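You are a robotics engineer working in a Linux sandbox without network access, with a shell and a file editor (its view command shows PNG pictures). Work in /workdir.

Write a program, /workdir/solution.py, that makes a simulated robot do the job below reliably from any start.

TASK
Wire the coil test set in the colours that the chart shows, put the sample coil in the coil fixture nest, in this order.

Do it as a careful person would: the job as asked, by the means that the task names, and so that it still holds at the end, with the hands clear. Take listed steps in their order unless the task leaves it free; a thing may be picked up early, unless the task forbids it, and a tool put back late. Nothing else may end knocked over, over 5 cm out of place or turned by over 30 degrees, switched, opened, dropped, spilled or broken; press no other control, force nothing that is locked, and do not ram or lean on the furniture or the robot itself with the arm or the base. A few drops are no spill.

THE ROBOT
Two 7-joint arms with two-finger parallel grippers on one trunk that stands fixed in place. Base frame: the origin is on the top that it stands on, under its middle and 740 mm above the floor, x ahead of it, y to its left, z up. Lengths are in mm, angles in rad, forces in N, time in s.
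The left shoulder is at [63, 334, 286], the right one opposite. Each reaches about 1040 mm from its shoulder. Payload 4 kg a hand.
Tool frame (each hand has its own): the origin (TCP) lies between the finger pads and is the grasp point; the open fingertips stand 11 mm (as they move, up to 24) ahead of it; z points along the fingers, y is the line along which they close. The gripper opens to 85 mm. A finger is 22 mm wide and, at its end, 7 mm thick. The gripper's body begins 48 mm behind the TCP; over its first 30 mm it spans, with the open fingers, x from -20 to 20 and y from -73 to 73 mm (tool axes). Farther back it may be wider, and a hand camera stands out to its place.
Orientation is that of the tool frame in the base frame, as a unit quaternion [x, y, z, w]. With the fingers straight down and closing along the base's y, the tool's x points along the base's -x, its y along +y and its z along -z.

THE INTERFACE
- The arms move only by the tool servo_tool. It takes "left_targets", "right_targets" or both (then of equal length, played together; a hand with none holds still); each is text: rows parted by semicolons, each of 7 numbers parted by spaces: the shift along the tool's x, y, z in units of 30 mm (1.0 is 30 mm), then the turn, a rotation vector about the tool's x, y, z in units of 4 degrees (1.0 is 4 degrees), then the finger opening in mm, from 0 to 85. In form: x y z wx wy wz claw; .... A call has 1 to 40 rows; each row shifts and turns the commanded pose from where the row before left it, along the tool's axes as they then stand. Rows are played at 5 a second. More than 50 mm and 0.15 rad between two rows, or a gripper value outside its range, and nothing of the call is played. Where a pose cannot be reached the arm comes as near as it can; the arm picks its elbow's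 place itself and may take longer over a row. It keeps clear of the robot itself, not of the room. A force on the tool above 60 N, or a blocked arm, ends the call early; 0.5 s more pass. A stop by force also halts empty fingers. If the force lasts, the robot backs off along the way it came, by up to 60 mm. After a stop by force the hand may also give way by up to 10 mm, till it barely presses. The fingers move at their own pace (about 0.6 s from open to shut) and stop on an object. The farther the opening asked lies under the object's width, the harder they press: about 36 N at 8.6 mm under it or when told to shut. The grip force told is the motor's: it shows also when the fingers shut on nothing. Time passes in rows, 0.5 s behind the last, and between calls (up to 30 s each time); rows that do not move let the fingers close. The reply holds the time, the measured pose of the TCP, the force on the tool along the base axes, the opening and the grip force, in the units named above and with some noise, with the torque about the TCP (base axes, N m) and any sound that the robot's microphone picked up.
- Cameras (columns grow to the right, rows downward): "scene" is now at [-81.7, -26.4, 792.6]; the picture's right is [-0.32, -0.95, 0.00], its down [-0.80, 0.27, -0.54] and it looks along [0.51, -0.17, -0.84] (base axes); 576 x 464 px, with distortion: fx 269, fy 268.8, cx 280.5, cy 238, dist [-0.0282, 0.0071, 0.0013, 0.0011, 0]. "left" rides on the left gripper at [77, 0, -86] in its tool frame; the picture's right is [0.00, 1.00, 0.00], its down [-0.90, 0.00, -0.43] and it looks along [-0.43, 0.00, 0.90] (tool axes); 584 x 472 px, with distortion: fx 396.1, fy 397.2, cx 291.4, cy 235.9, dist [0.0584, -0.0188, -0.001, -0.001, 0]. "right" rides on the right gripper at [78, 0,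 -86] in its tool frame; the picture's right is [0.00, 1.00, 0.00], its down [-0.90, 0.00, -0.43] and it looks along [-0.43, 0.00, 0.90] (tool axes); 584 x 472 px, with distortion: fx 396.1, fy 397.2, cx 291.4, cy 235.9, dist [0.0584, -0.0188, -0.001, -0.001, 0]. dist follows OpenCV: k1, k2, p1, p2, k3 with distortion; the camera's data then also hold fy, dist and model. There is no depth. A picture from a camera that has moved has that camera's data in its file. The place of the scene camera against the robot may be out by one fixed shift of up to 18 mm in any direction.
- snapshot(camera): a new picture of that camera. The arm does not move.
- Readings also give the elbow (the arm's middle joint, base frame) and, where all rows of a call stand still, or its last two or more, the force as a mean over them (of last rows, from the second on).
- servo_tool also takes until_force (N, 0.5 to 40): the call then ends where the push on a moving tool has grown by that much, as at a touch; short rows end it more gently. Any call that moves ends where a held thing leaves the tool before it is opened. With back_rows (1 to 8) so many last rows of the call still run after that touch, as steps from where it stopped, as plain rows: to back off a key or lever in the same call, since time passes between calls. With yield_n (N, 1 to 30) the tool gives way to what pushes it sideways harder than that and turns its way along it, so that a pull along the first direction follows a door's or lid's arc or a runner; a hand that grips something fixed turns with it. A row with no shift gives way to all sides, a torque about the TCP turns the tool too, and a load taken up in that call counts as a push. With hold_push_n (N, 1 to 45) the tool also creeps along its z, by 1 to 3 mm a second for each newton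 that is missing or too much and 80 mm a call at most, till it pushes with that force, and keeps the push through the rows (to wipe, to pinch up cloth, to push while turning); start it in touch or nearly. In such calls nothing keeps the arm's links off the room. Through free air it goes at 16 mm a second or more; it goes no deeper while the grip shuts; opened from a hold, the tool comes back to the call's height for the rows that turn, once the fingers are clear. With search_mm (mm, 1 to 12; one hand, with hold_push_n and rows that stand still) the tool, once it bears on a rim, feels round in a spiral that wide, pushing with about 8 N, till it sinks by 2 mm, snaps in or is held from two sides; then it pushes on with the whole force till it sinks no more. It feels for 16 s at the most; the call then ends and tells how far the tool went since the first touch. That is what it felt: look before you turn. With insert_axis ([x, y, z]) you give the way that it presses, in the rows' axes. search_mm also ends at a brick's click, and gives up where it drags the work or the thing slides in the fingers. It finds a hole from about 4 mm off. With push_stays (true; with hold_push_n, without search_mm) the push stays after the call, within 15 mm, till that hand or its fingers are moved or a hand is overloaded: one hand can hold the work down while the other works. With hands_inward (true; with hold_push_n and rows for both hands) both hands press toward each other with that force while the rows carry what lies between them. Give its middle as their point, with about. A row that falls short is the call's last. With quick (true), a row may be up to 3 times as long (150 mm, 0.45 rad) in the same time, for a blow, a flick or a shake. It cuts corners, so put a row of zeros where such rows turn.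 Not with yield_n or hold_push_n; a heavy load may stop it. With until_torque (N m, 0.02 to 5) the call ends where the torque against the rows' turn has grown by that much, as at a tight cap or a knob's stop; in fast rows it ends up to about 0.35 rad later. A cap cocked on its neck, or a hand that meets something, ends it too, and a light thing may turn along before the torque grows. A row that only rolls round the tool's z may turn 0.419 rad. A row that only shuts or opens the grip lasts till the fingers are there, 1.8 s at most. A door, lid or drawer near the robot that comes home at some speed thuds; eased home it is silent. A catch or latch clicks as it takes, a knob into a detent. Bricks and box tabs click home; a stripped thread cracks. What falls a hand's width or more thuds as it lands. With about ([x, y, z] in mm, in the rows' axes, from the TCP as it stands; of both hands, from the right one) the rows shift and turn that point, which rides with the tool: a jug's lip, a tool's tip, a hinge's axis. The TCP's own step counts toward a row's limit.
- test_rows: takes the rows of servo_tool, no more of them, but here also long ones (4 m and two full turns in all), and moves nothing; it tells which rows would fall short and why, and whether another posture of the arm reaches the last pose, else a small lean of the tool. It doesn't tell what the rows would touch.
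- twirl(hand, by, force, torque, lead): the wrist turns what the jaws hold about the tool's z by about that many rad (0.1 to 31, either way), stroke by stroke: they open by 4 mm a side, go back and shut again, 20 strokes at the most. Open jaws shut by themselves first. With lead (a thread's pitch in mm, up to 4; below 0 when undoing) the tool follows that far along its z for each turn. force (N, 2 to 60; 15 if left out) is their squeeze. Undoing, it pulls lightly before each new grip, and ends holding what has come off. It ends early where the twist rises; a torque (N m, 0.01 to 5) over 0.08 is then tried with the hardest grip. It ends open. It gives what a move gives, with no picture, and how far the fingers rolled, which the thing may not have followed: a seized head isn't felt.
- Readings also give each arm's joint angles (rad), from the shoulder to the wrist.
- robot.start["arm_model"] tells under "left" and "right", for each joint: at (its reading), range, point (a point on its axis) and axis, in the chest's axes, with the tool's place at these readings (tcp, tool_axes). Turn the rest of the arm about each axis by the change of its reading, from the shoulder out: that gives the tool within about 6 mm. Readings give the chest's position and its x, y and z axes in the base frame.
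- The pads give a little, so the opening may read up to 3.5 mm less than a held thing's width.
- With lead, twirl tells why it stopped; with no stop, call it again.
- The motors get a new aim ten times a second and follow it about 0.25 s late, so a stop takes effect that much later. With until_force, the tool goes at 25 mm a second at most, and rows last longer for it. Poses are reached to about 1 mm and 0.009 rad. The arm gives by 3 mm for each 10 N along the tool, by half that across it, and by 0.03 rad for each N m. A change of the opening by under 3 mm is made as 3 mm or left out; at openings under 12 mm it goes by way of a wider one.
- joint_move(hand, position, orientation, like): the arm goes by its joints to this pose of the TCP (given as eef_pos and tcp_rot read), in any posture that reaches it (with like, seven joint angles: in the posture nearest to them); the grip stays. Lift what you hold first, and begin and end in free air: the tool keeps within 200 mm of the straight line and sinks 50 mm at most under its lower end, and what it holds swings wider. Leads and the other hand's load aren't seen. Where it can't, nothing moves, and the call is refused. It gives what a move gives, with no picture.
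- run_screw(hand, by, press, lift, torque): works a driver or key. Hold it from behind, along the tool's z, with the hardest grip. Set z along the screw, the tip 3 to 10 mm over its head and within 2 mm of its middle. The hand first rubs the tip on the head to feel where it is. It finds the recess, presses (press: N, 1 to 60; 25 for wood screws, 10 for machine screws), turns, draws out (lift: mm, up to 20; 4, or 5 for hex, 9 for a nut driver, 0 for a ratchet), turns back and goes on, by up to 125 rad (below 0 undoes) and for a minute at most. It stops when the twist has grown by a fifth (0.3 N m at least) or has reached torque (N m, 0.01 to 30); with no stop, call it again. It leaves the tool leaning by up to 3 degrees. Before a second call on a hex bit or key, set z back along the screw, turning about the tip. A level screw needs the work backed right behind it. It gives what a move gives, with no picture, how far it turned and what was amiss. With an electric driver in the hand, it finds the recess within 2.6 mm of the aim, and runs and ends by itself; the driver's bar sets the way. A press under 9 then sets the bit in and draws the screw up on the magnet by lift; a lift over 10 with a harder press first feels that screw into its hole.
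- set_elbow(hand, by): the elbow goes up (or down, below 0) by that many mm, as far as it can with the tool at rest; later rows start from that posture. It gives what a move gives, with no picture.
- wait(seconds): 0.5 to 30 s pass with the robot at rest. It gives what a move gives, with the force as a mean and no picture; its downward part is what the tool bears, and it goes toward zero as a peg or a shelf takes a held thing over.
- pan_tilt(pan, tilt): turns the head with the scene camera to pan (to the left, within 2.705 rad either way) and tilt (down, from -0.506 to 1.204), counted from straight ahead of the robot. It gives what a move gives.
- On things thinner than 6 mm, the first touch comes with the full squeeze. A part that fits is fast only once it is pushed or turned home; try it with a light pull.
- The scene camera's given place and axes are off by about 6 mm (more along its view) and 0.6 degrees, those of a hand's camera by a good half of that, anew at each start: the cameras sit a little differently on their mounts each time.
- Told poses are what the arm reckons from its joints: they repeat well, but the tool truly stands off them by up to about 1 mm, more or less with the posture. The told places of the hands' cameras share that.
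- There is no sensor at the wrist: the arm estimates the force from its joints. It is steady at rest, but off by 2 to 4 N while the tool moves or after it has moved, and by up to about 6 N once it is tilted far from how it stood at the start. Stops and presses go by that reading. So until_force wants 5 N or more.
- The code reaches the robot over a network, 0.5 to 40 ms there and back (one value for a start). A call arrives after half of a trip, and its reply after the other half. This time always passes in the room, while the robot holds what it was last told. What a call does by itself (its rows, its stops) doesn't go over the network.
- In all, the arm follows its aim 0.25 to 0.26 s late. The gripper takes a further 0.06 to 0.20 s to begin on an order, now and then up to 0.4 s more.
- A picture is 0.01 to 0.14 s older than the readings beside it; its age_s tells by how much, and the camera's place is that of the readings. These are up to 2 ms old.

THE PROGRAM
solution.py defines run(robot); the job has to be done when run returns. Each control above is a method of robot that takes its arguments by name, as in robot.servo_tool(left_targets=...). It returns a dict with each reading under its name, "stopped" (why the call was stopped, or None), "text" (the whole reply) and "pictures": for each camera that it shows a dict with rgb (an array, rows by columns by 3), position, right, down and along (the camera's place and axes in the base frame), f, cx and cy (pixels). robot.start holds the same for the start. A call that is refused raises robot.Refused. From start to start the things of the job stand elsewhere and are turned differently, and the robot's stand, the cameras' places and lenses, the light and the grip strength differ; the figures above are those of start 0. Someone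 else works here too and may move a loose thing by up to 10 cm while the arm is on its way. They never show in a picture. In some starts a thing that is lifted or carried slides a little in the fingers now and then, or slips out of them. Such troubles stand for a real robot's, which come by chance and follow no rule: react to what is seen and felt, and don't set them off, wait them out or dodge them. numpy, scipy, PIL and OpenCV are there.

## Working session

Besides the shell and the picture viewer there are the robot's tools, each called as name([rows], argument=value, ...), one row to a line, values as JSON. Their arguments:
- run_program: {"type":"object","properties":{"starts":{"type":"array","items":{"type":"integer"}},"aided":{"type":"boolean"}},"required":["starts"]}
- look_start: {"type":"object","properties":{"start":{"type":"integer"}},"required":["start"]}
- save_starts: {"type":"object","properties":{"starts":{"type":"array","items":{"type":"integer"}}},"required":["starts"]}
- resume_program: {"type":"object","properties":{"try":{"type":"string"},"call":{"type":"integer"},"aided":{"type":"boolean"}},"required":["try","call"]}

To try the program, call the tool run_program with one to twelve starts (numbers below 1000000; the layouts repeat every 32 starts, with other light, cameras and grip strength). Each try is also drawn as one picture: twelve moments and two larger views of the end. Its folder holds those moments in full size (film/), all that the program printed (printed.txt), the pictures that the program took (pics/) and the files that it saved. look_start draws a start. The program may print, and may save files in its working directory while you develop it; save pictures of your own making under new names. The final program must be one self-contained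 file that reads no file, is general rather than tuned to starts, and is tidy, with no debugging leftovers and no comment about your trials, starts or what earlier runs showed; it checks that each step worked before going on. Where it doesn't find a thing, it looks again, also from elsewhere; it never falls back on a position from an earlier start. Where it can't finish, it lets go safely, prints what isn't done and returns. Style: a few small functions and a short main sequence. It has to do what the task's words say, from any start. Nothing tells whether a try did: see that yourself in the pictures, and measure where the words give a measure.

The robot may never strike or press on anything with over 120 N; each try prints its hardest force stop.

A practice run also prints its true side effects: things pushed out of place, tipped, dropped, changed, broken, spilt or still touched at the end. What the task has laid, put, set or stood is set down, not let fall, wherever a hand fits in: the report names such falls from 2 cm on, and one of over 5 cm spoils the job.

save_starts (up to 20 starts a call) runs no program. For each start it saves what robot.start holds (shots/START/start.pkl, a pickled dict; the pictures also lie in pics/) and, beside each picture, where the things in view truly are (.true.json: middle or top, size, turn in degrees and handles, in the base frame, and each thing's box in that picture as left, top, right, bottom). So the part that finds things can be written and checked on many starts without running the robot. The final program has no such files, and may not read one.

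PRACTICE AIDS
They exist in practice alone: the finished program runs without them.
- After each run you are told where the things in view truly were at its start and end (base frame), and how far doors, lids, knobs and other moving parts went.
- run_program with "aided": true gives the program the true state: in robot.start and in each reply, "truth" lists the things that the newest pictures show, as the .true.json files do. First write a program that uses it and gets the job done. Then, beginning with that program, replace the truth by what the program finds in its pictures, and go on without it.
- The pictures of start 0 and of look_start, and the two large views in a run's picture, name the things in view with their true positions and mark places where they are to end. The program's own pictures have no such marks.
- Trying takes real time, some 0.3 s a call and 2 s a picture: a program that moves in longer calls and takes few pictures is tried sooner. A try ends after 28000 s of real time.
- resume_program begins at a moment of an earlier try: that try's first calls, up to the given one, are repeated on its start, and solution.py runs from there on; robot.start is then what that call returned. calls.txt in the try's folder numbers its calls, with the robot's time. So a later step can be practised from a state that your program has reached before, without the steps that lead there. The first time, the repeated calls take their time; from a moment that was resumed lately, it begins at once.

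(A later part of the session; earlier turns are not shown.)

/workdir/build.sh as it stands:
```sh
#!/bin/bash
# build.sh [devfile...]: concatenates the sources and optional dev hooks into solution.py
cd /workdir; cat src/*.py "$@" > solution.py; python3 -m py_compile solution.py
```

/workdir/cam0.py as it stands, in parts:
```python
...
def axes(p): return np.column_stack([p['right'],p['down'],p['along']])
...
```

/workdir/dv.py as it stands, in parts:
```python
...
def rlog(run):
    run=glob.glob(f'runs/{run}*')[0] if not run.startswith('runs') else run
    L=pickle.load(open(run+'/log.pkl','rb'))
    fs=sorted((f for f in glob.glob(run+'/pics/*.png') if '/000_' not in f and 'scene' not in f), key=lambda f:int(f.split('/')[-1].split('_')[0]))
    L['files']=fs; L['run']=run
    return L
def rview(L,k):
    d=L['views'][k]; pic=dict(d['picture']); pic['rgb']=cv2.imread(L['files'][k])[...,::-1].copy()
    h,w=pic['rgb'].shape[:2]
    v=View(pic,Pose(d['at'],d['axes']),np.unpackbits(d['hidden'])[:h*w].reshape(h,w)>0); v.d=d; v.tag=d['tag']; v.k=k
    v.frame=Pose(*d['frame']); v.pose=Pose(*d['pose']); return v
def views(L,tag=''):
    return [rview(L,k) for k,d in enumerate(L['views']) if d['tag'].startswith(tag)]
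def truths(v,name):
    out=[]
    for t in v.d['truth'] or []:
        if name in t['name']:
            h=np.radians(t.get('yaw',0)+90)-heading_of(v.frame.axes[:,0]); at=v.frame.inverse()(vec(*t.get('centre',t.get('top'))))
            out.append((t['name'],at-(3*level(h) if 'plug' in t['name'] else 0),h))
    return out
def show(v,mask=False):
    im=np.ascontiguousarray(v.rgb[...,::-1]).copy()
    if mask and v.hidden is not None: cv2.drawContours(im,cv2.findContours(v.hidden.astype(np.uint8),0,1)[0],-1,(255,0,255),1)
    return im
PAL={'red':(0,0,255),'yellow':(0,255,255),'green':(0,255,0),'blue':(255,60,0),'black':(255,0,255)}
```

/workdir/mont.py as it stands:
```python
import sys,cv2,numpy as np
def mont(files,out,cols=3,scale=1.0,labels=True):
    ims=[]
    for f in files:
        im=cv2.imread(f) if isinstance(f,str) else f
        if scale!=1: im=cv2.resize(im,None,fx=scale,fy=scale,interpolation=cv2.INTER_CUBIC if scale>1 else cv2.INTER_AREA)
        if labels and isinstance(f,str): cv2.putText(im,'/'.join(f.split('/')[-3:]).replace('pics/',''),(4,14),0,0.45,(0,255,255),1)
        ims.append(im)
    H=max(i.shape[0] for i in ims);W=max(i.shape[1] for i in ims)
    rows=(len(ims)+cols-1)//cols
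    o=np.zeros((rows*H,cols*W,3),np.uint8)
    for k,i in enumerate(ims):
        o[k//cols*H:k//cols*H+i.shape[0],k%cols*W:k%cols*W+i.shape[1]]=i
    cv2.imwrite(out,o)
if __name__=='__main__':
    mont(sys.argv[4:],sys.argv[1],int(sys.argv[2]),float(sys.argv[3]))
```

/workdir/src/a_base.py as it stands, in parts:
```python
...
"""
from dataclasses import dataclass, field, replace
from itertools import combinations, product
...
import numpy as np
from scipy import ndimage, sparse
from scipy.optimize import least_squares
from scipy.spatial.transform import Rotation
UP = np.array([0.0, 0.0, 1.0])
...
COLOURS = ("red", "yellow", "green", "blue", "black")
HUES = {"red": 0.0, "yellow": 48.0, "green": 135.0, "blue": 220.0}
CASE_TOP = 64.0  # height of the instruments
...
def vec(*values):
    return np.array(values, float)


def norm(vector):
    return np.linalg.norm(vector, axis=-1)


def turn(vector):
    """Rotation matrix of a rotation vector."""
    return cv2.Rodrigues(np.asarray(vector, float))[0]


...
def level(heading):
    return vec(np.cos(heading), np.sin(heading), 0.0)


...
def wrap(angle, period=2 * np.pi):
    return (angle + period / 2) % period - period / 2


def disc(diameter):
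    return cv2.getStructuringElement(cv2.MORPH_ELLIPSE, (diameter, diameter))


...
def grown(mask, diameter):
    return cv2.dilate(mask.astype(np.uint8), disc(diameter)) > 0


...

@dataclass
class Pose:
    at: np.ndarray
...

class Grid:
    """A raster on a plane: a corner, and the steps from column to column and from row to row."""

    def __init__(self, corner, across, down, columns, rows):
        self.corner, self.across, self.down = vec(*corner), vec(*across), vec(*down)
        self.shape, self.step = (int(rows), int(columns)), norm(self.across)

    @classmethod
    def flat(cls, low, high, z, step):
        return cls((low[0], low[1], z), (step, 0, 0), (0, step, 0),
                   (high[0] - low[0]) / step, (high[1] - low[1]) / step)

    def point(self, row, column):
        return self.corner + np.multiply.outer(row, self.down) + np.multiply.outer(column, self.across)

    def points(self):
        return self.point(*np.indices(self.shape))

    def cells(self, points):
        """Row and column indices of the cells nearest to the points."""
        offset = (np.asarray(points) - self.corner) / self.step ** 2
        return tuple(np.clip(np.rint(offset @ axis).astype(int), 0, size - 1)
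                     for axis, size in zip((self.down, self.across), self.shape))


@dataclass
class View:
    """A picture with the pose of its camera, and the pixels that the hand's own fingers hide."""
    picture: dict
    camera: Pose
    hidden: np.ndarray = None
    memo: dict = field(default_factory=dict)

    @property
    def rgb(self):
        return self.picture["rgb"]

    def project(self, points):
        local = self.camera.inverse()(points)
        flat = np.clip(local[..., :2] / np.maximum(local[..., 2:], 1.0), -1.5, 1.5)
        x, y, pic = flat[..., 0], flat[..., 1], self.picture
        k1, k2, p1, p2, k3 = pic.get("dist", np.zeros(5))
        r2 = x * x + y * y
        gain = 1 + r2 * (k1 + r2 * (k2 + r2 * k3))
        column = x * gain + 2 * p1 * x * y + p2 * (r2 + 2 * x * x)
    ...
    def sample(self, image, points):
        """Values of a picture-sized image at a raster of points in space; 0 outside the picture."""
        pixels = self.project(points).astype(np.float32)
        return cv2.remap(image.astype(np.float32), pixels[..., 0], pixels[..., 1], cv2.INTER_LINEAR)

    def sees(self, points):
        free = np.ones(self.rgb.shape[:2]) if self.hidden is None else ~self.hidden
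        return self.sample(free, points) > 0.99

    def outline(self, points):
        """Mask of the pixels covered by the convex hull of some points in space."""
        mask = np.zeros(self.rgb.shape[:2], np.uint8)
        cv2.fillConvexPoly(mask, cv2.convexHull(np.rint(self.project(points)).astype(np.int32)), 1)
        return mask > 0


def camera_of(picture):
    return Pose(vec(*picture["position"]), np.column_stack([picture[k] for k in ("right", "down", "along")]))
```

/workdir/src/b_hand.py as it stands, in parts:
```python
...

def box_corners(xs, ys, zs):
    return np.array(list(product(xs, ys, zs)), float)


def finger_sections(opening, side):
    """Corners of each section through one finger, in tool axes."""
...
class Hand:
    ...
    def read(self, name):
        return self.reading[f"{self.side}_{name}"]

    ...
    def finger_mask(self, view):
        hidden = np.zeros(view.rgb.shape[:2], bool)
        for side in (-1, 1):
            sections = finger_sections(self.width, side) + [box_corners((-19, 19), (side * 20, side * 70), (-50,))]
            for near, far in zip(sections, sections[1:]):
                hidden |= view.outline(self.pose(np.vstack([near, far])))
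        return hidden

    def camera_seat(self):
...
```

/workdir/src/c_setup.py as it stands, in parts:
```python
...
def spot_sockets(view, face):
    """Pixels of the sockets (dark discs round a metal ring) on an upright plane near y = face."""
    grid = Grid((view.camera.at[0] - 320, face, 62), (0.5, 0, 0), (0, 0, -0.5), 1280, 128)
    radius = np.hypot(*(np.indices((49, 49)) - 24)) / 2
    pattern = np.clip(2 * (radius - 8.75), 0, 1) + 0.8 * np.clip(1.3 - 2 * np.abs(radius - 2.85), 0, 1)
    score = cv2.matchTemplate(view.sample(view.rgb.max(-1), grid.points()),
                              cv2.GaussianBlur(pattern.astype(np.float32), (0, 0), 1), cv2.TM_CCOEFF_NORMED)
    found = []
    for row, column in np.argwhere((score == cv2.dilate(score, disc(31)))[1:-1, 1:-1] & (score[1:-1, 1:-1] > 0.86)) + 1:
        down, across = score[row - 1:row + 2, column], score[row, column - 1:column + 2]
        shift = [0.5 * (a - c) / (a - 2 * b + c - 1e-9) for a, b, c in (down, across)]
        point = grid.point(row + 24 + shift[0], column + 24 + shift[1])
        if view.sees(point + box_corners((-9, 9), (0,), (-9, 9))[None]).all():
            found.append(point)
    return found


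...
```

View /workdir/v/a.png

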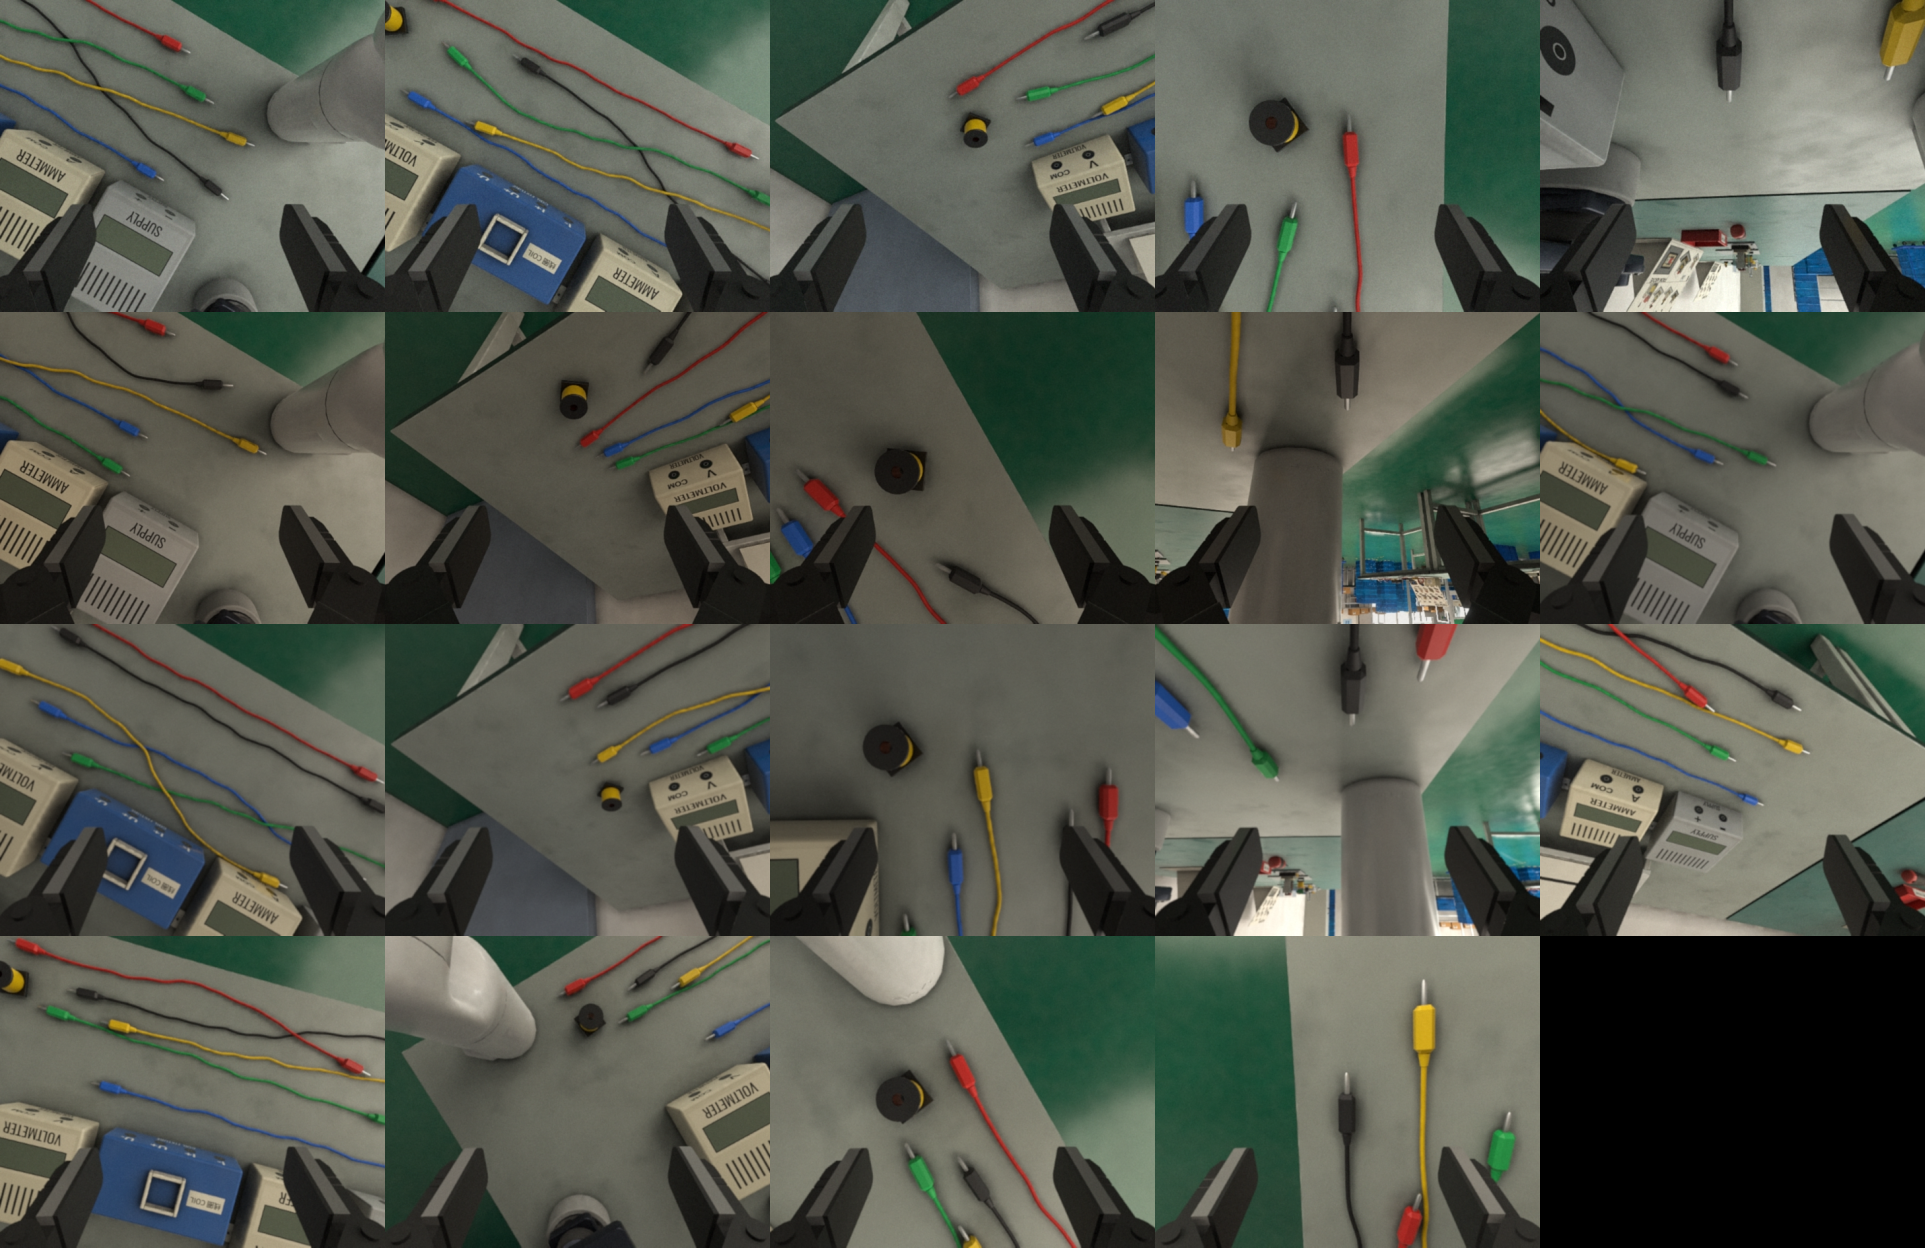

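```bash
cd /workdir; cat > src/d_sight.py <<'E'


# ---------------------------------------------------------------- colours

def balanced(view):
    """Hue, saturation and value of a picture, with its grey parts made neutral."""
    rgb = cv2.GaussianBlur(view.rgb.astype(np.float32), (0, 0), 0.7)
    grey = (np.ptp(rgb, axis=-1) < 0.27 * rgb.max(-1)) & (rgb.max(-1) > 45) & ~view.hidden
    rgb /= np.median(rgb[grey], axis=0) if grey.any() else 100.0
    return np.moveaxis(cv2.cvtColor(rgb, cv2.COLOR_RGB2HSV), -1, 0)


def paints(view):
    """A mask for each colour of lead; black is what is much darker than the grey around it."""
    if "paints" not in view.memo:
        hue, saturation, value = balanced(view)
        vivid = (saturation > 0.42) & (saturation * value > 0.2)
        masks = {colour: vivid & (np.abs(wrap(hue - own, 360)) < 22) for colour, own in HUES.items()}
        plain = (saturation < 0.3) & (value > 0.4) & ~view.hidden
        for reach in (25, 7):
            blurred = [cv2.GaussianBlur(np.float32(image), (0, 0), reach) for image in (plain * value, plain)]
            shade = value / ((blurred[0] + 1e-3) / (blurred[1] + 1e-3))
            plain &= (shade > 0.65) & (shade < 1.3)
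        masks["black"] = (shade < 0.62) & (saturation < 0.4) & ~grown(vivid, 5)
        view.memo["shade"] = shade
        view.memo["paints"] = {colour: mask & ~view.hidden for colour, mask in masks.items()}
    return view.memo["paints"]
E
./build.sh; cat > t.py <<'E'
from dv import *
ims=[]
def prep(v,L):
    s=L['extra']['sockets']
    v.hidden=grown(v.hidden,9)|v.outline(box_corners((s[0,0]-47,s[-1,0]+47),(-1,130),(0,64)))
def lab(v):
    im=show(v)//2
    for c,m in paints(v).items(): im[m]=PAL[c]
    return im
for s in (2,9,12,17):
    L=rlog(f'010_start{s}')
    for v in views(L,'survey')[0::2]+views(L,'coil')[:1]+views(L,'close black')[-1:]:
        prep(v,L); ims.append(lab(v))
mont(ims,'v/a.png',4,0.8)
E
python3 t.py
```

```text
(no output)
```

View /workdir/v/a.png

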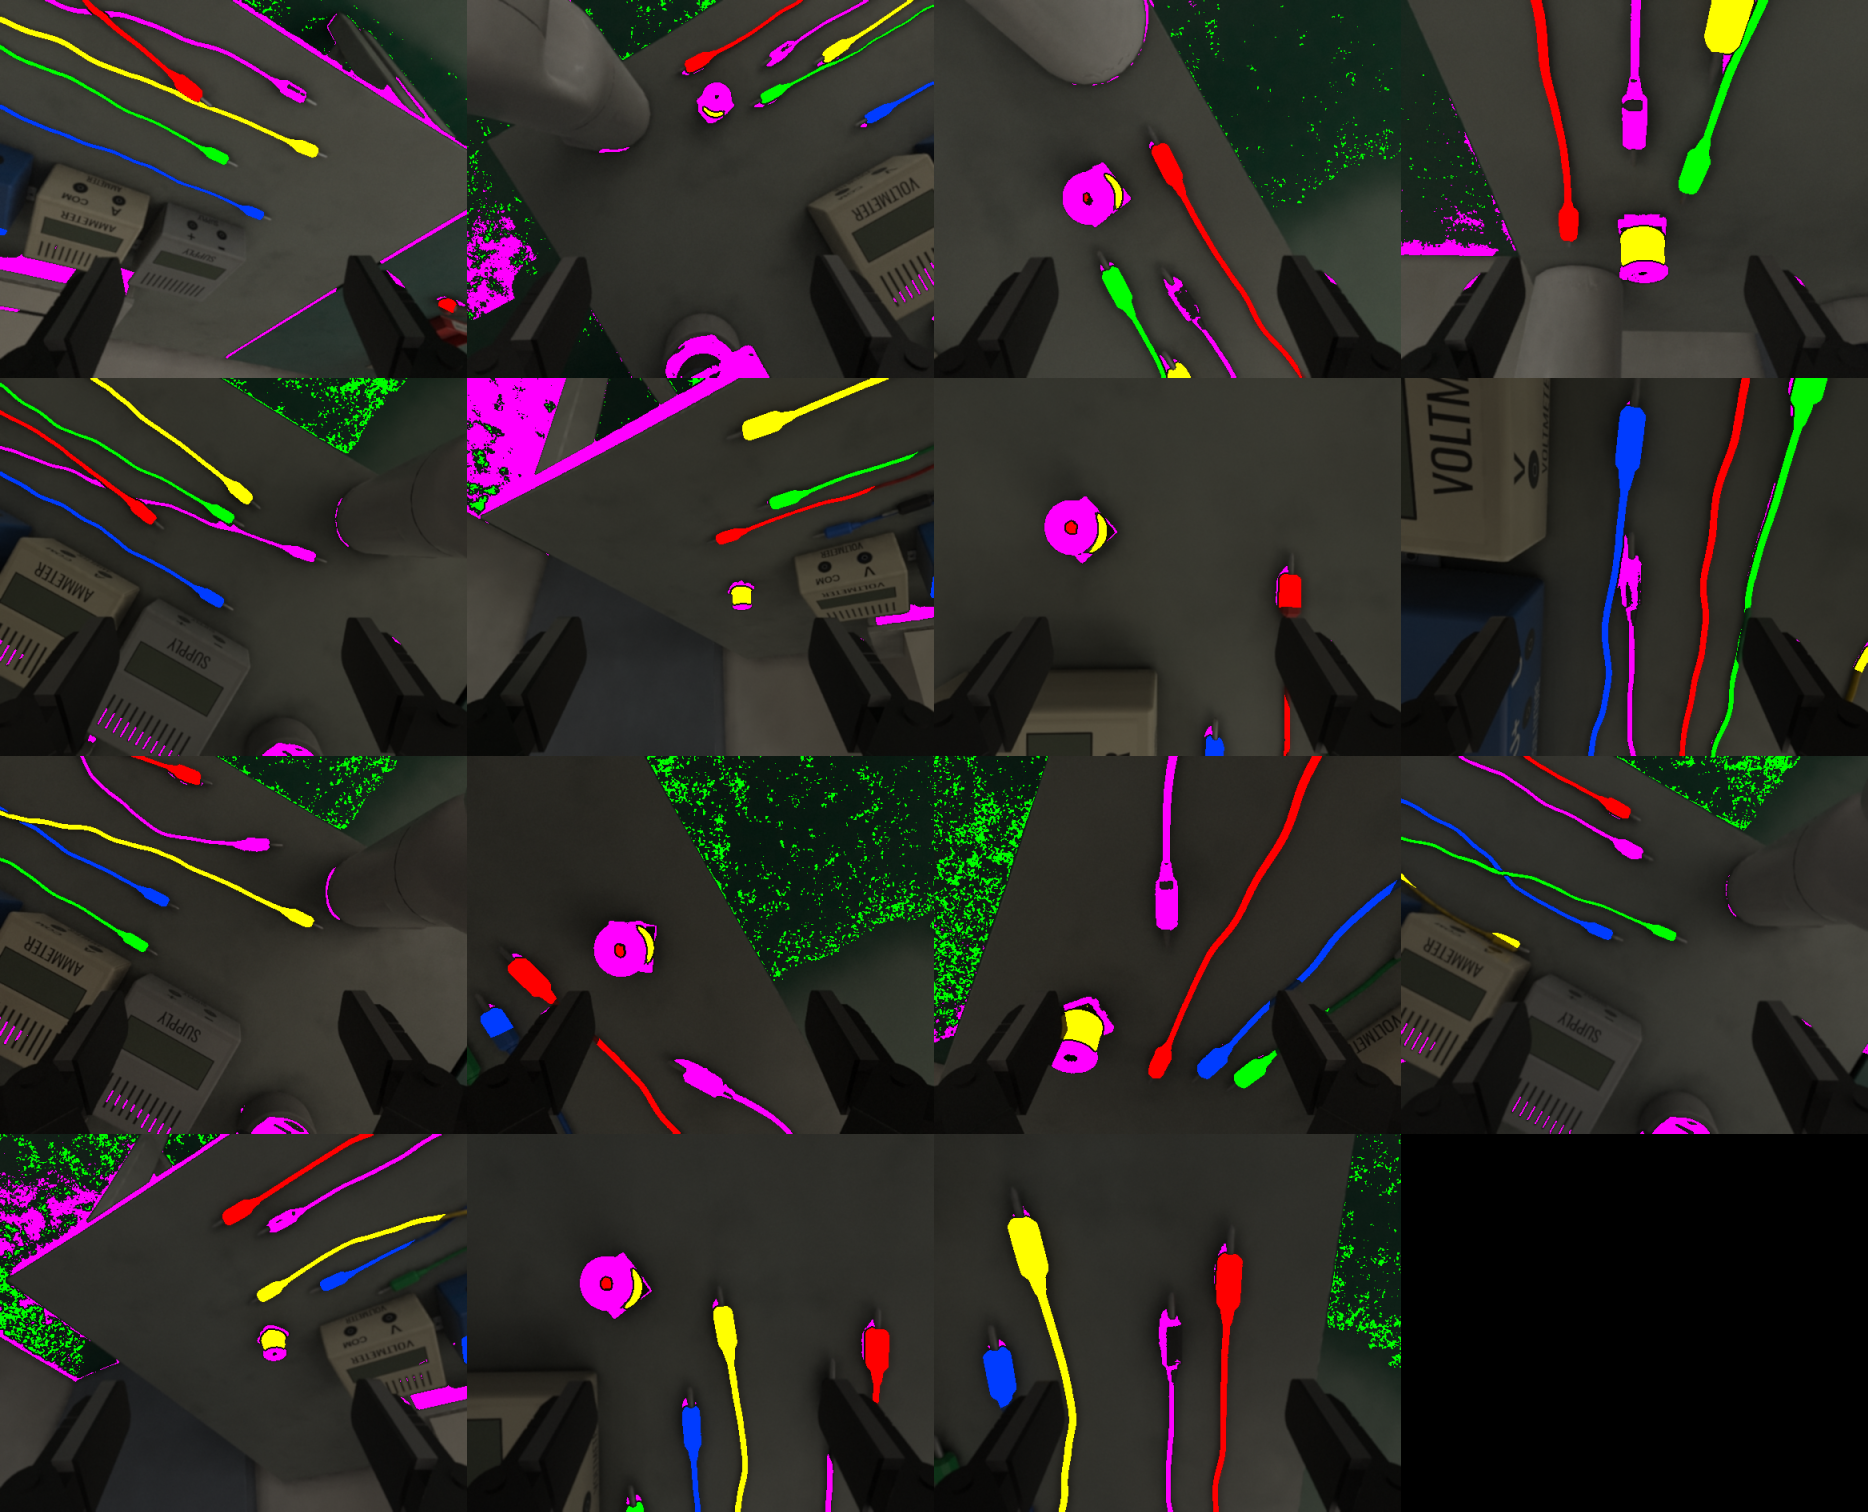

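```bash
cd /workdir; sed -i "s#glob.glob(f'runs/{run}\*')\[0\] if not run.startswith('runs') else run#'runs/'+run#" dv.py; cat > t.py <<'E'
from dv import *
ims=[]
for s in (2,8,9,12,17,25):
    L=rlog(f'010_start{s}')
    for v in views(L,'survey')+views(L,'coil')+views(L,'close'):
        if v.camera.axes[2,2]>-0.85: continue
        for n,at,h in truths(v,'black plug'):
            if not v.sees((at+box_corners((-20,20),(-20,20),(0,)))[None]).all(): continue
            g=Grid(at-40*level(h)-20*level(h+np.pi/2),0.35*level(h),0.35*level(h+np.pi/2),230,115)
            paints(v); im=v.sample(v.rgb[...,::-1],g.points()); sh=v.sample(v.memo['shade'],g.points())
            im=np.clip(im*170/np.median(im),0,255)
            ims.append(np.vstack([im,cv2.applyColorMap(np.clip(sh*200,0,255).astype(np.uint8),cv2.COLORMAP_TURBO)]).astype(np.uint8))
print(len(ims)); mont(ims[:28],'v/a.png',7,1)
E
python3 t.py
```

```text
25
```

View /workdir/v/a.png

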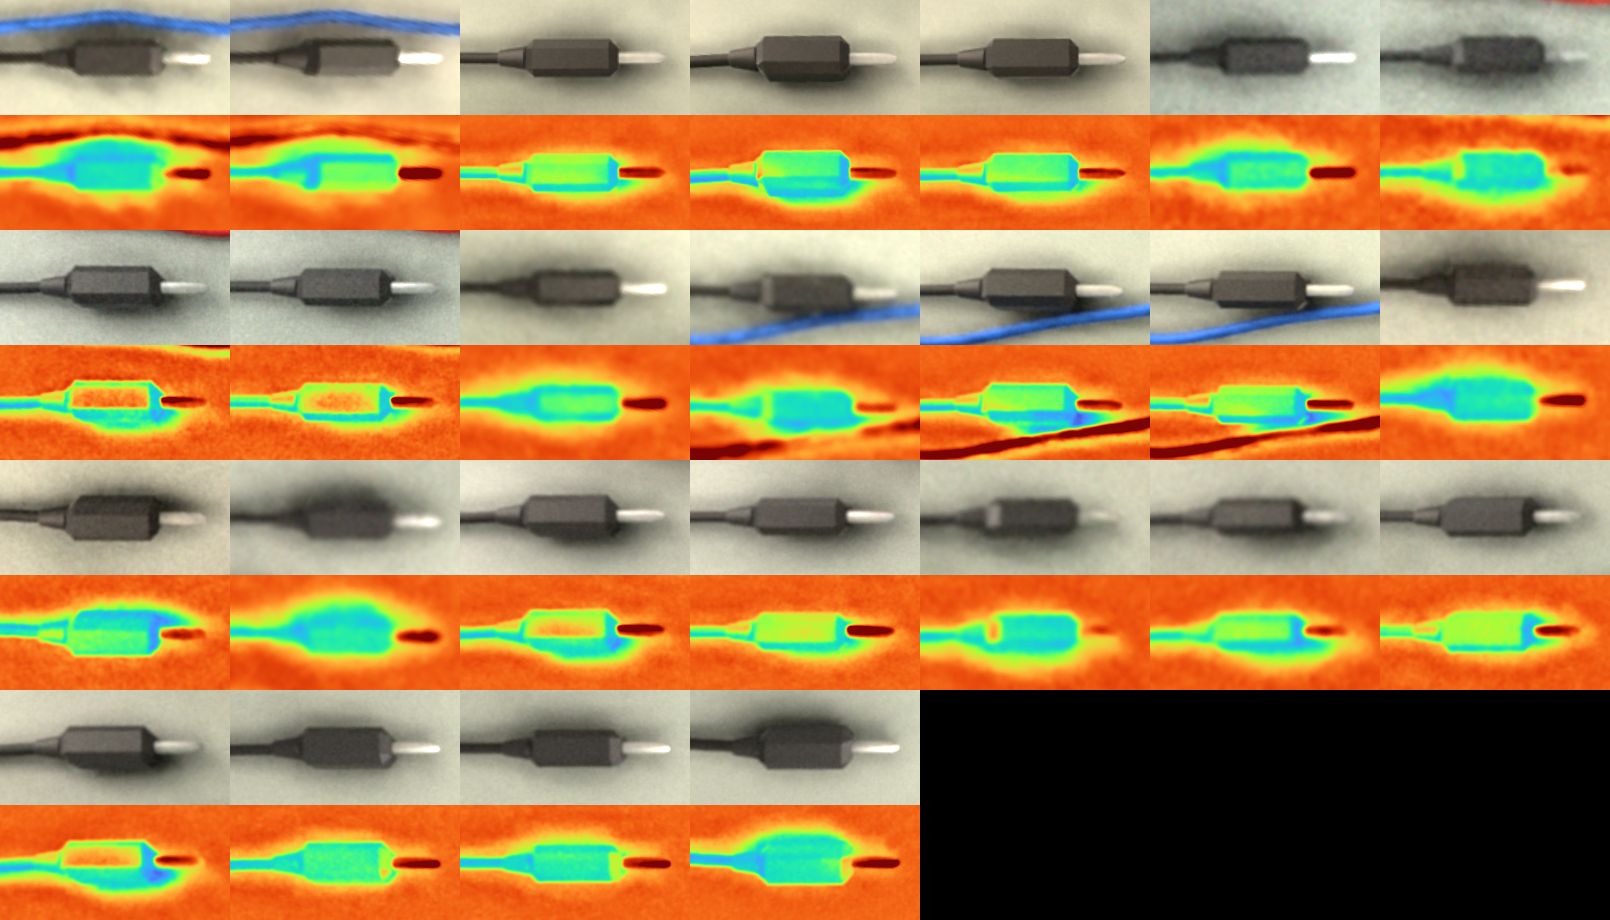

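```bash
cd /workdir; python3 - <<'E'
s=open('src/a_base.py').read()
s=s.replace("from scipy import ndimage, sparse\nfrom scipy.optimize import least_squares","from scipy import ndimage\nfrom scipy.optimize import least_squares, minimize")
s=s.replace('''class Grid:''','''def lattice(*values):
    """All points whose coordinates are taken from the given lists."""
    return np.array(list(product(*values)), float)


def circle(radius, z, count=36):
    return np.array([radius * level(2 * np.pi * k / count) + z * UP for k in range(count)])


def climb(score, start, steps):
    """The values near `start` with the highest score."""
    best = vec(*start)
    for scale in (1.0, 0.5):
        simplex = np.vstack([best, best + scale * np.diag(steps)])
        best = minimize(lambda values: -score(values), best, method="Nelder-Mead",
                        options=dict(initial_simplex=simplex, xatol=0.02, fatol=1e-4, maxfev=250)).x
    return best


class Grid:''')
s=s.replace('''        """Values of a picture-sized image at a raster of points in space; 0 outside the picture."""
        pixels = self.project(points).astype(np.float32)
        return cv2.remap(image.astype(np.float32), pixels[..., 0], pixels[..., 1], cv2.INTER_LINEAR)

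    def sees(self, points):
        free = np.ones(self.rgb.shape[:2]) if self.hidden is None else ~self.hidden
        return self.sample(free, points) > 0.99
''','''        """Values of a picture-sized image at a list or raster of points in space; 0 outside the picture."""
        pixels = np.float32(self.project(points))
        values = cv2.remap(np.asarray(image, np.float32), pixels.reshape(-1, *pixels.shape[-2:]), None,
                           cv2.INTER_LINEAR)
        return values.reshape(pixels.shape[:-1] + image.shape[2:])

    def sees(self, points):
        return self.sample(~self.hidden, points) > 0.99

    def rays(self):
        """The direction in which each pixel looks."""
        pic = self.picture
        lens = np.array([[pic["f"], 0, pic["cx"]], [0, pic.get("fy", pic["f"]), pic["cy"]], [0, 0, 1]])
        pixels = np.float32(np.indices(self.hidden.shape)[::-1].reshape(2, -1).T)
        flat = cv2.undistortPoints(pixels[:, None], lens, vec(*pic.get("dist", np.zeros(5))))
        return np.insert(flat.reshape(*self.hidden.shape, 2), 2, 1.0, axis=-1) @ self.camera.axes.T

    def hide_box(self, low, high):
        """Leave the pixels that show an upright box out of account."""
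        spans = (np.array([low, high]) - self.camera.at)[:, None, None] / (self.rays() + 1e-9)
        self.hidden |= np.maximum(spans.min(0).max(-1), 0) < spans.max(0).min(-1)
''')
s=s.replace('''and the pixels that the hand's own fingers hide."""
    picture: dict
    camera: Pose
    hidden: np.ndarray = None
    memo: dict = field(default_factory=dict)

    @property
    def rgb(self):
        return self.picture["rgb"]
''','''and the pixels that are left out of account."""

    def __init__(self, picture, camera):
        self.picture, self.camera, self.rgb = picture, camera, picture["rgb"]
        self.hidden = np.zeros(self.rgb.shape[:2], bool)
''').replace("@dataclass\nclass View","class View")
s=s.replace("from dataclasses import dataclass, field, replace","from dataclasses import dataclass, replace\nfrom functools import cached_property")
s=s.replace('''        return mask > 0


def camera_of''','''        return mask > 0

    def pixels(self, length):
        """About how many pixels a length on the bench covers, as an odd number."""
        return int(length * self.picture["f"] / max(self.camera.at[2], 100)) | 1

    @cached_property
    def hsv(self):
        """Hue, saturation and value, with the grey parts made neutral and of value 1."""
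        rgb = cv2.GaussianBlur(np.float32(self.rgb), (0, 0), 0.7)
        grey = (np.ptp(rgb, axis=-1) < 0.27 * rgb.max(-1)) & (rgb.max(-1) > 45) & ~self.hidden
        rgb /= np.median(rgb[grey], axis=0) if grey.any() else 100.0
        return cv2.split(cv2.cvtColor(rgb, cv2.COLOR_RGB2HSV))

    @cached_property
    def shade(self):
        """The brightness against that of the surroundings."""
        levels = np.uint8(np.clip(100 * np.where(self.hidden, 1.0, self.hsv[2]), 5, 255))
        return 100 * self.hsv[2] / cv2.GaussianBlur(np.float32(cv2.medianBlur(levels, self.pixels(95))), (0, 0), 3)

    @cached_property
    def inks(self):
        """For each colour, how strongly each pixel shows it, from 0 to 1."""
        hue, saturation, value = self.hsv
        vivid = np.clip(np.minimum(saturation / 0.5 - 0.35, saturation * value / 0.35), 0, 1)
        inks = {colour: vivid * np.clip(3.5 - np.abs(wrap(hue - own, 360)) / 7, 0, 1) for colour, own in HUES.items()}
        inks["black"] = np.clip((0.85 - self.shade) / 0.5, 0, 1) * np.clip(1 - 2 * cv2.dilate(vivid, disc(3)), 0, 1)
        return {colour: np.float32(ink * ~self.hidden) for colour, ink in inks.items()}


def camera_of''')
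s=s.replace('"green": 135.0','"green": 133.0')
open('src/a_base.py','w').write(s)
s=open('src/b_hand.py').read()
s=s.replace('''def box_corners(xs, ys, zs):
    return np.array(list(product(xs, ys, zs)), float)


''','').replace('box_corners','lattice').replace("        return hidden\n","        return grown(hidden, 9)\n")
open('src/b_hand.py','w').write(s)
s=open('src/c_setup.py').read()
s=s.replace('box_corners((-9, 9), (0,), (-9, 9))[None]','lattice((-9, 9), (0,), (-9, 9))')
open('src/c_setup.py','w').write(s)
s=open('dv.py').read()
s=s.replace("v=View(pic,Pose(d['at'],d['axes']),np.unpackbits(d['hidden'])[:h*w].reshape(h,w)>0);","v=View(pic,Pose(d['at'],d['axes'])); v.hidden=np.unpackbits(d['hidden'])[:h*w].reshape(h,w)>0;")
open('dv.py','w').write(s)
E
cat > src/d_sight.py <<'E'


# ---------------------------------------------------------------- finding plugs

PLUG_HALF_WIDTH, PLUG_HALF_LENGTH, PIN_LENGTH = 6.5, 16.0, 16.0
CABLE_RADIUS = 2.0
# Probes on a plug's outline, along it (toward the pin) and across it.
BODY = lattice(range(-14, 15, 2), (-4.5, -1.5, 1.5, 4.5))
FLANKS = lattice(range(-14, 15, 2), (-10.5, 10.5))
TAIL = lattice(range(-32, -17, 2), (-1, 1))
PIN = lattice(range(19, 31), (0,))
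PIN_FLANKS = lattice(range(19, 31), (-3.5, 3.5))
HALF_EDGE = np.array([(u, 6.9, 0, 1) for u in range(-12, 13, 2)]
                     + [(u, 6 + u / 8, 0, 1) for u in range(-25, -17)]
                     + [(14.6, 5.5, 0.7, 0.7), (-14.6, 5.5, -0.7, 0.7)] * 3 + [(16.3, 3.2, 1, 0), (16.3, 1, 1, 0)] * 2)
EDGE = np.vstack([HALF_EDGE, HALF_EDGE * (1, -1, 1, -1)])  # places on the edge, with the outward direction


@dataclass
class Plug:
    colour: str
    at: np.ndarray  # the middle of its body
    heading: float
    rise: float = 0.0
    score: float = 0.0

    @property
    def pose(self):
        """Its x points along the pin."""
        return Pose(self.at, turn(self.heading * UP) @ turn((0, -self.rise, 0)))


def probe(view, image, at, axis, probes):
    """Values of an image on the plane through a plug's axis that faces the camera; 0 where hidden."""
    across = np.cross(axis, at - view.camera.at)
    frame = np.stack(np.broadcast_arrays(axis, across / norm(across)[..., None]), -2)
    return view.sample(image, at[..., None, :] + probes @ frame)


def plug_likeness(view, colour, at, axis):
    """Above 1 where a plug of this colour lies so, about 0.5 on a bare cable."""
    def share(probes, least):
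        seen = probe(view, ~view.hidden, at, axis, probes).mean(-1)
        return probe(view, view.inks[colour], at, axis, probes).mean(-1) / np.maximum(seen, least)
    return (share(BODY, 0.7) - 0.6 * share(FLANKS, 0.3)
            + 0.35 * (share(TAIL, 0.7) - share(PIN, 0.3)) + 0.1 * np.clip(pin_gleam(view, at, axis) / 0.3, 0, 1))


def pin_gleam(view, at, axis):
    return probe(view, view.shade, at, axis, PIN).mean(-1) - probe(view, view.shade, at, axis, PIN_FLANKS).mean(-1)


def edge_contrast(view, plug):
    """How well a plug's outline follows the edges in a picture."""
    axis = plug.pose.axes[:, 0]
    image = -view.shade / 0.5 if plug.colour == "black" else view.inks[plug.colour]
    inside, outside = (probe(view, image, plug.at, axis, EDGE[:, :2] + side * EDGE[:, 2:]) for side in (-1.1, 1.1))
    seen = probe(view, ~view.hidden, plug.at, axis, EDGE[:, :2] + 2 * EDGE[:, 2:]) > 0.99
    return np.mean(seen * np.clip(inside - outside, -1, 1)) + 0.2 * np.clip(pin_gleam(view, plug.at, axis), 0, 1)


def spot_plugs(view, grid):
    """The plugs that a picture shows lying on a grid's plane."""
    found, points = [], grid.points()
    shifts = lattice(range(-6, 7, 2), range(-6, 7, 2), (0,))[:, None]
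    headings = np.radians(np.arange(0, 360, 7.5))
    axes = np.array([level(heading) for heading in headings])
    for colour in COLOURS:
        ink = view.sample(view.inks[colour], points)
        near, wide = (cv2.GaussianBlur(ink, (0, 0), reach / grid.step) for reach in (5, 14))
        peaks = (near > 0.55) & (near - wide > 0.2) & (near == cv2.dilate(near, disc(int(24 / grid.step) | 1)))
        for point in points[peaks][:12]:
            scores = plug_likeness(view, colour, point + shifts, axes)
            shift, heading = np.unravel_index(np.argmax(scores), scores.shape)
            if scores.max() > 0.85:
                found.append(Plug(colour, point + shifts[shift, 0], headings[heading], score=scores.max()))
    return found


def fit_plug(views, plug):
    """Refine a plug's place, with its height, from pictures taken from different places."""
    def placed(values):
        return replace(plug, at=values[:3], heading=values[3], rise=values[4])

    def score(values):
        doubt = 3e-4 * (values[2] - plug.at[2]) ** 2 + 0.5 * values[4] ** 2 + max(PLUG_HALF_WIDTH - values[2], 0)
        return np.mean([edge_contrast(view, placed(values)) for view in views]) - doubt
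    return placed(climb(score, (*plug.at, plug.heading, 0.0), (1.5, 1.5, 2.0, 0.07, 0.05)))
E
./build.sh; cat > t.py <<'E'
from dv import *
def prep(v,L):
    s=L['extra']['sockets']; v.hidden=grown(v.hidden,9); v.hide_box((s[0,0]-47,-1,0),(s[-1,0]+47,400,64))
G=Grid.flat((-600,-310),(600,150),6.5,2)
errs={c:[] for c in COLOURS}; t0=time.time(); nv=0
for s in (2,8,9,12,17,25):
    L=rlog(f'010_start{s}')
    for v in views(L,'survey')+views(L,'coil')+views(L,'close'):
        if v.camera.axes[2,2]>-0.7: continue
        prep(v,L); nv+=1
        found=spot_plugs(v,G); tr=truths(v,'plug'); used=set()
        for n,at,h in tr:
            m=[k for k,p in enumerate(found) if p.colour==n.split()[0] and norm(p.at-at)<12]
            vis=v.sees(at+np.outer((-30,-15,0,15),level(h))).all()
            used|=set(m)
            if not m:
                if vis: print('miss',s,v.k,v.tag,n,at,round(float(plug_likeness(v,n.split()[0],at,level(h))),2))
                continue
            p=found[m[0]]; q=fit_plug([v],p)
            errs[p.colour].append([p.score,v.camera.at[2],*[(x.at-at)@level(h+a) for x in (p,q) for a in (0,np.pi/2)],q.at[2],np.degrees(wrap(p.heading-h)),np.degrees(wrap(q.heading-h))])
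        for k,p in enumerate(found):
            if k not in used: print('false',s,v.k,v.tag,p.colour,p.at,round(p.score,2))
print((time.time()-t0)/nv)
np.set_printoptions(precision=2)
for c,e in errs.items():
    e=np.array(e)
    for name,sel in (('far',e[:,1]>300),('near',e[:,1]<=300)): print(c,name,sel.sum(),'minscore',e[sel,0].min().round(2),'mean',e[sel,2:].mean(0),'max',np.abs(e[sel,2:]).max(0))
E
python3 t.py
```

```text
false 2 11 survey black [-552.    86.     6.5] 0.89
false 2 11 survey black [-500.   106.     6.5] 0.92
false 2 12 survey red [-266.  -250.     6.5] 0.99
false 2 12 survey black [280.  -68.    6.5] 0.96
false 2 13 survey yellow [494.   48.    6.5] 0.9
false 2 13 survey black [528.   74.    6.5] 0.98
false 2 13 survey black [522.   78.    6.5] 0.98
false 8 11 survey black [-504.   108.     6.5] 0.99
false 8 12 survey yellow [ 308.  -124.     6.5] 0.99
false 8 13 survey yellow [ 304.  -120.     6.5] 0.9
false 8 13 survey black [ 334.  -100.     6.5] 0.9
false 8 22 coil black [ 318.  -128.     6.5] 1.07
false 8 22 coil black [ 302.  -126.     6.5] 1.08
false 8 23 coil black [ 304.  -130.     6.5] 1.01
false 8 23 coil black [ 320.  -128.     6.5] 1.02
false 8 20 close green plug black [ 304.  -132.     6.5] 1.02
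miss 8 21 close green plug black plug [ 105.  -173.7    7. ] 0.88
false 8 21 close green plug black [ 120.  -172.     6.5] 0.93
false 8 21 close green plug black [ 306.  -114.     6.5] 0.94
false 9 11 survey black [-306.  -124.     6.5] 0.95
false 9 11 survey black [-526.   102.     6.5] 0.99
false 9 20 coil black [364.   54.    6.5] 0.97
false 9 20 coil black [346.   56.    6.5] 0.97
false 12 11 survey black [-510.   110.     6.5] 1.01
false 12 12 survey yellow [ 294.  -204.     6.5] 0.96
false 12 21 coil black [ 302.  -202.     6.5] 0.99
false 12 21 coil black [ 286.  -198.     6.5] 1.0
false 12 22 coil black [ 302.  -222.     6.5] 0.99
false 12 22 coil black [ 286.  -204.     6.5] 1.04
false 12 22 coil black [ 308.  -210.     6.5] 0.98
false 12 16 close black plug yellow [ 308.  -188.     6.5] 1.0
false 12 16 close black plug black [ 342.  -180.     6.5] 0.96
miss 12 17 close green plug yellow plug [-412.1 -158.6    7. ] 1.2
false 12 17 close green plug yellow [-398.  -160.     6.5] 1.2
false 17 11 survey black [-508.   110.     6.5] 1.01
miss 17 12 survey black plug [-289.8 -191.1    7. ] 0.93
false 17 12 survey black [-274.  -192.     6.5] 0.97
false 17 13 survey yellow [322.   -6.    6.5] 0.88
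false 17 13 survey black [344.   20.    6.5] 0.85
false 17 22 coil black [334.  -22.    6.5] 1.06
false 17 22 coil black [316.  -18.    6.5] 1.05
false 17 23 coil black [318.  -22.    6.5] 0.98
false 17 23 coil black [334.  -20.    6.5] 1.0
false 17 16 close black plug yellow [322.  -22.    6.5] 0.88
false 25 12 survey yellow [ 284.  -168.     6.5] 1.0
false 25 12 survey black [ 304.  -182.     6.5] 1.04
false 25 13 survey black [ 290.  -178.     6.5] 0.92
false 25 13 survey black [ 276.  -168.     6.5] 0.96
false 25 13 survey black [502.   96.    6.5] 0.96
false 25 22 coil black [ 292.  -178.     6.5] 0.97
false 25 22 coil black [ 276.  -170.     6.5] 1.02
false 25 23 coil black [ 292.  -190.     6.5] 0.95
false 25 23 coil black [ 296.  -184.     6.5] 0.92
0.8809165580599916
red far 17 minscore 1.19 mean [ 0.1  -0.01 -1.23 -0.8  11.    0.2   0.46] max [ 2.33  2.3   4.54  5.94 19.99  4.48  6.22]
red near 20 minscore 1.1 mean [-0.12  0.02  0.17  1.2  10.83 -9.07 -8.8 ] max [  9.5    2.39  14.22   6.89  19.13 170.48 179.43]
yellow far 18 minscore 1.34 mean [ 0.05 -0.   -1.76 -2.37 13.36 -0.54 -0.02] max [ 5.11  1.66  7.83 13.99 21.54  2.52  6.54]
yellow near 17 minscore 1.08 mean [ -0.14  -0.03  -0.09  -0.34  12.86 -10.79 -10.06] max [  6.99   1.63   6.51   7.22  20.3  174.52 175.06]
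green far 19 minscore 0.92 mean [-0.38  0.21 -1.12  0.05  8.36  0.08  0.16] max [ 3.99  2.    5.87  2.75 11.21  5.49  1.94]
green near 27 minscore 1.11 mean [-0.13  0.09 -0.46 -0.04  7.51  0.74 -0.61] max [9.54 1.92 9.52 2.2  8.75 6.31 6.47]
blue far 16 minscore 1.33 mean [ 0.09  0.11 -0.88 -1.47 11.53  0.31 -0.46] max [ 2.18  2.82  3.06  8.57 17.06  5.44  5.51]
blue near 25 minscore 0.99 mean [ 0.73 -0.02  0.12 -0.26  9.53 -6.73 -8.26] max [  8.     2.2    2.59   4.37  13.78 173.48 174.62]
black far 16 minscore 1.06 mean [-0.47 -0.12 -0.2  -0.27  8.4   0.21  0.69] max [ 4.99  1.89  4.18  4.1   9.67  6.48 10.19]
black near 20 minscore 1.01 mean [-0.08  0.44 -0.71 -0.03  8.71 -1.14 -0.34] max [11.37  2.08  8.97  3.52 13.11  7.42  3.56]
```

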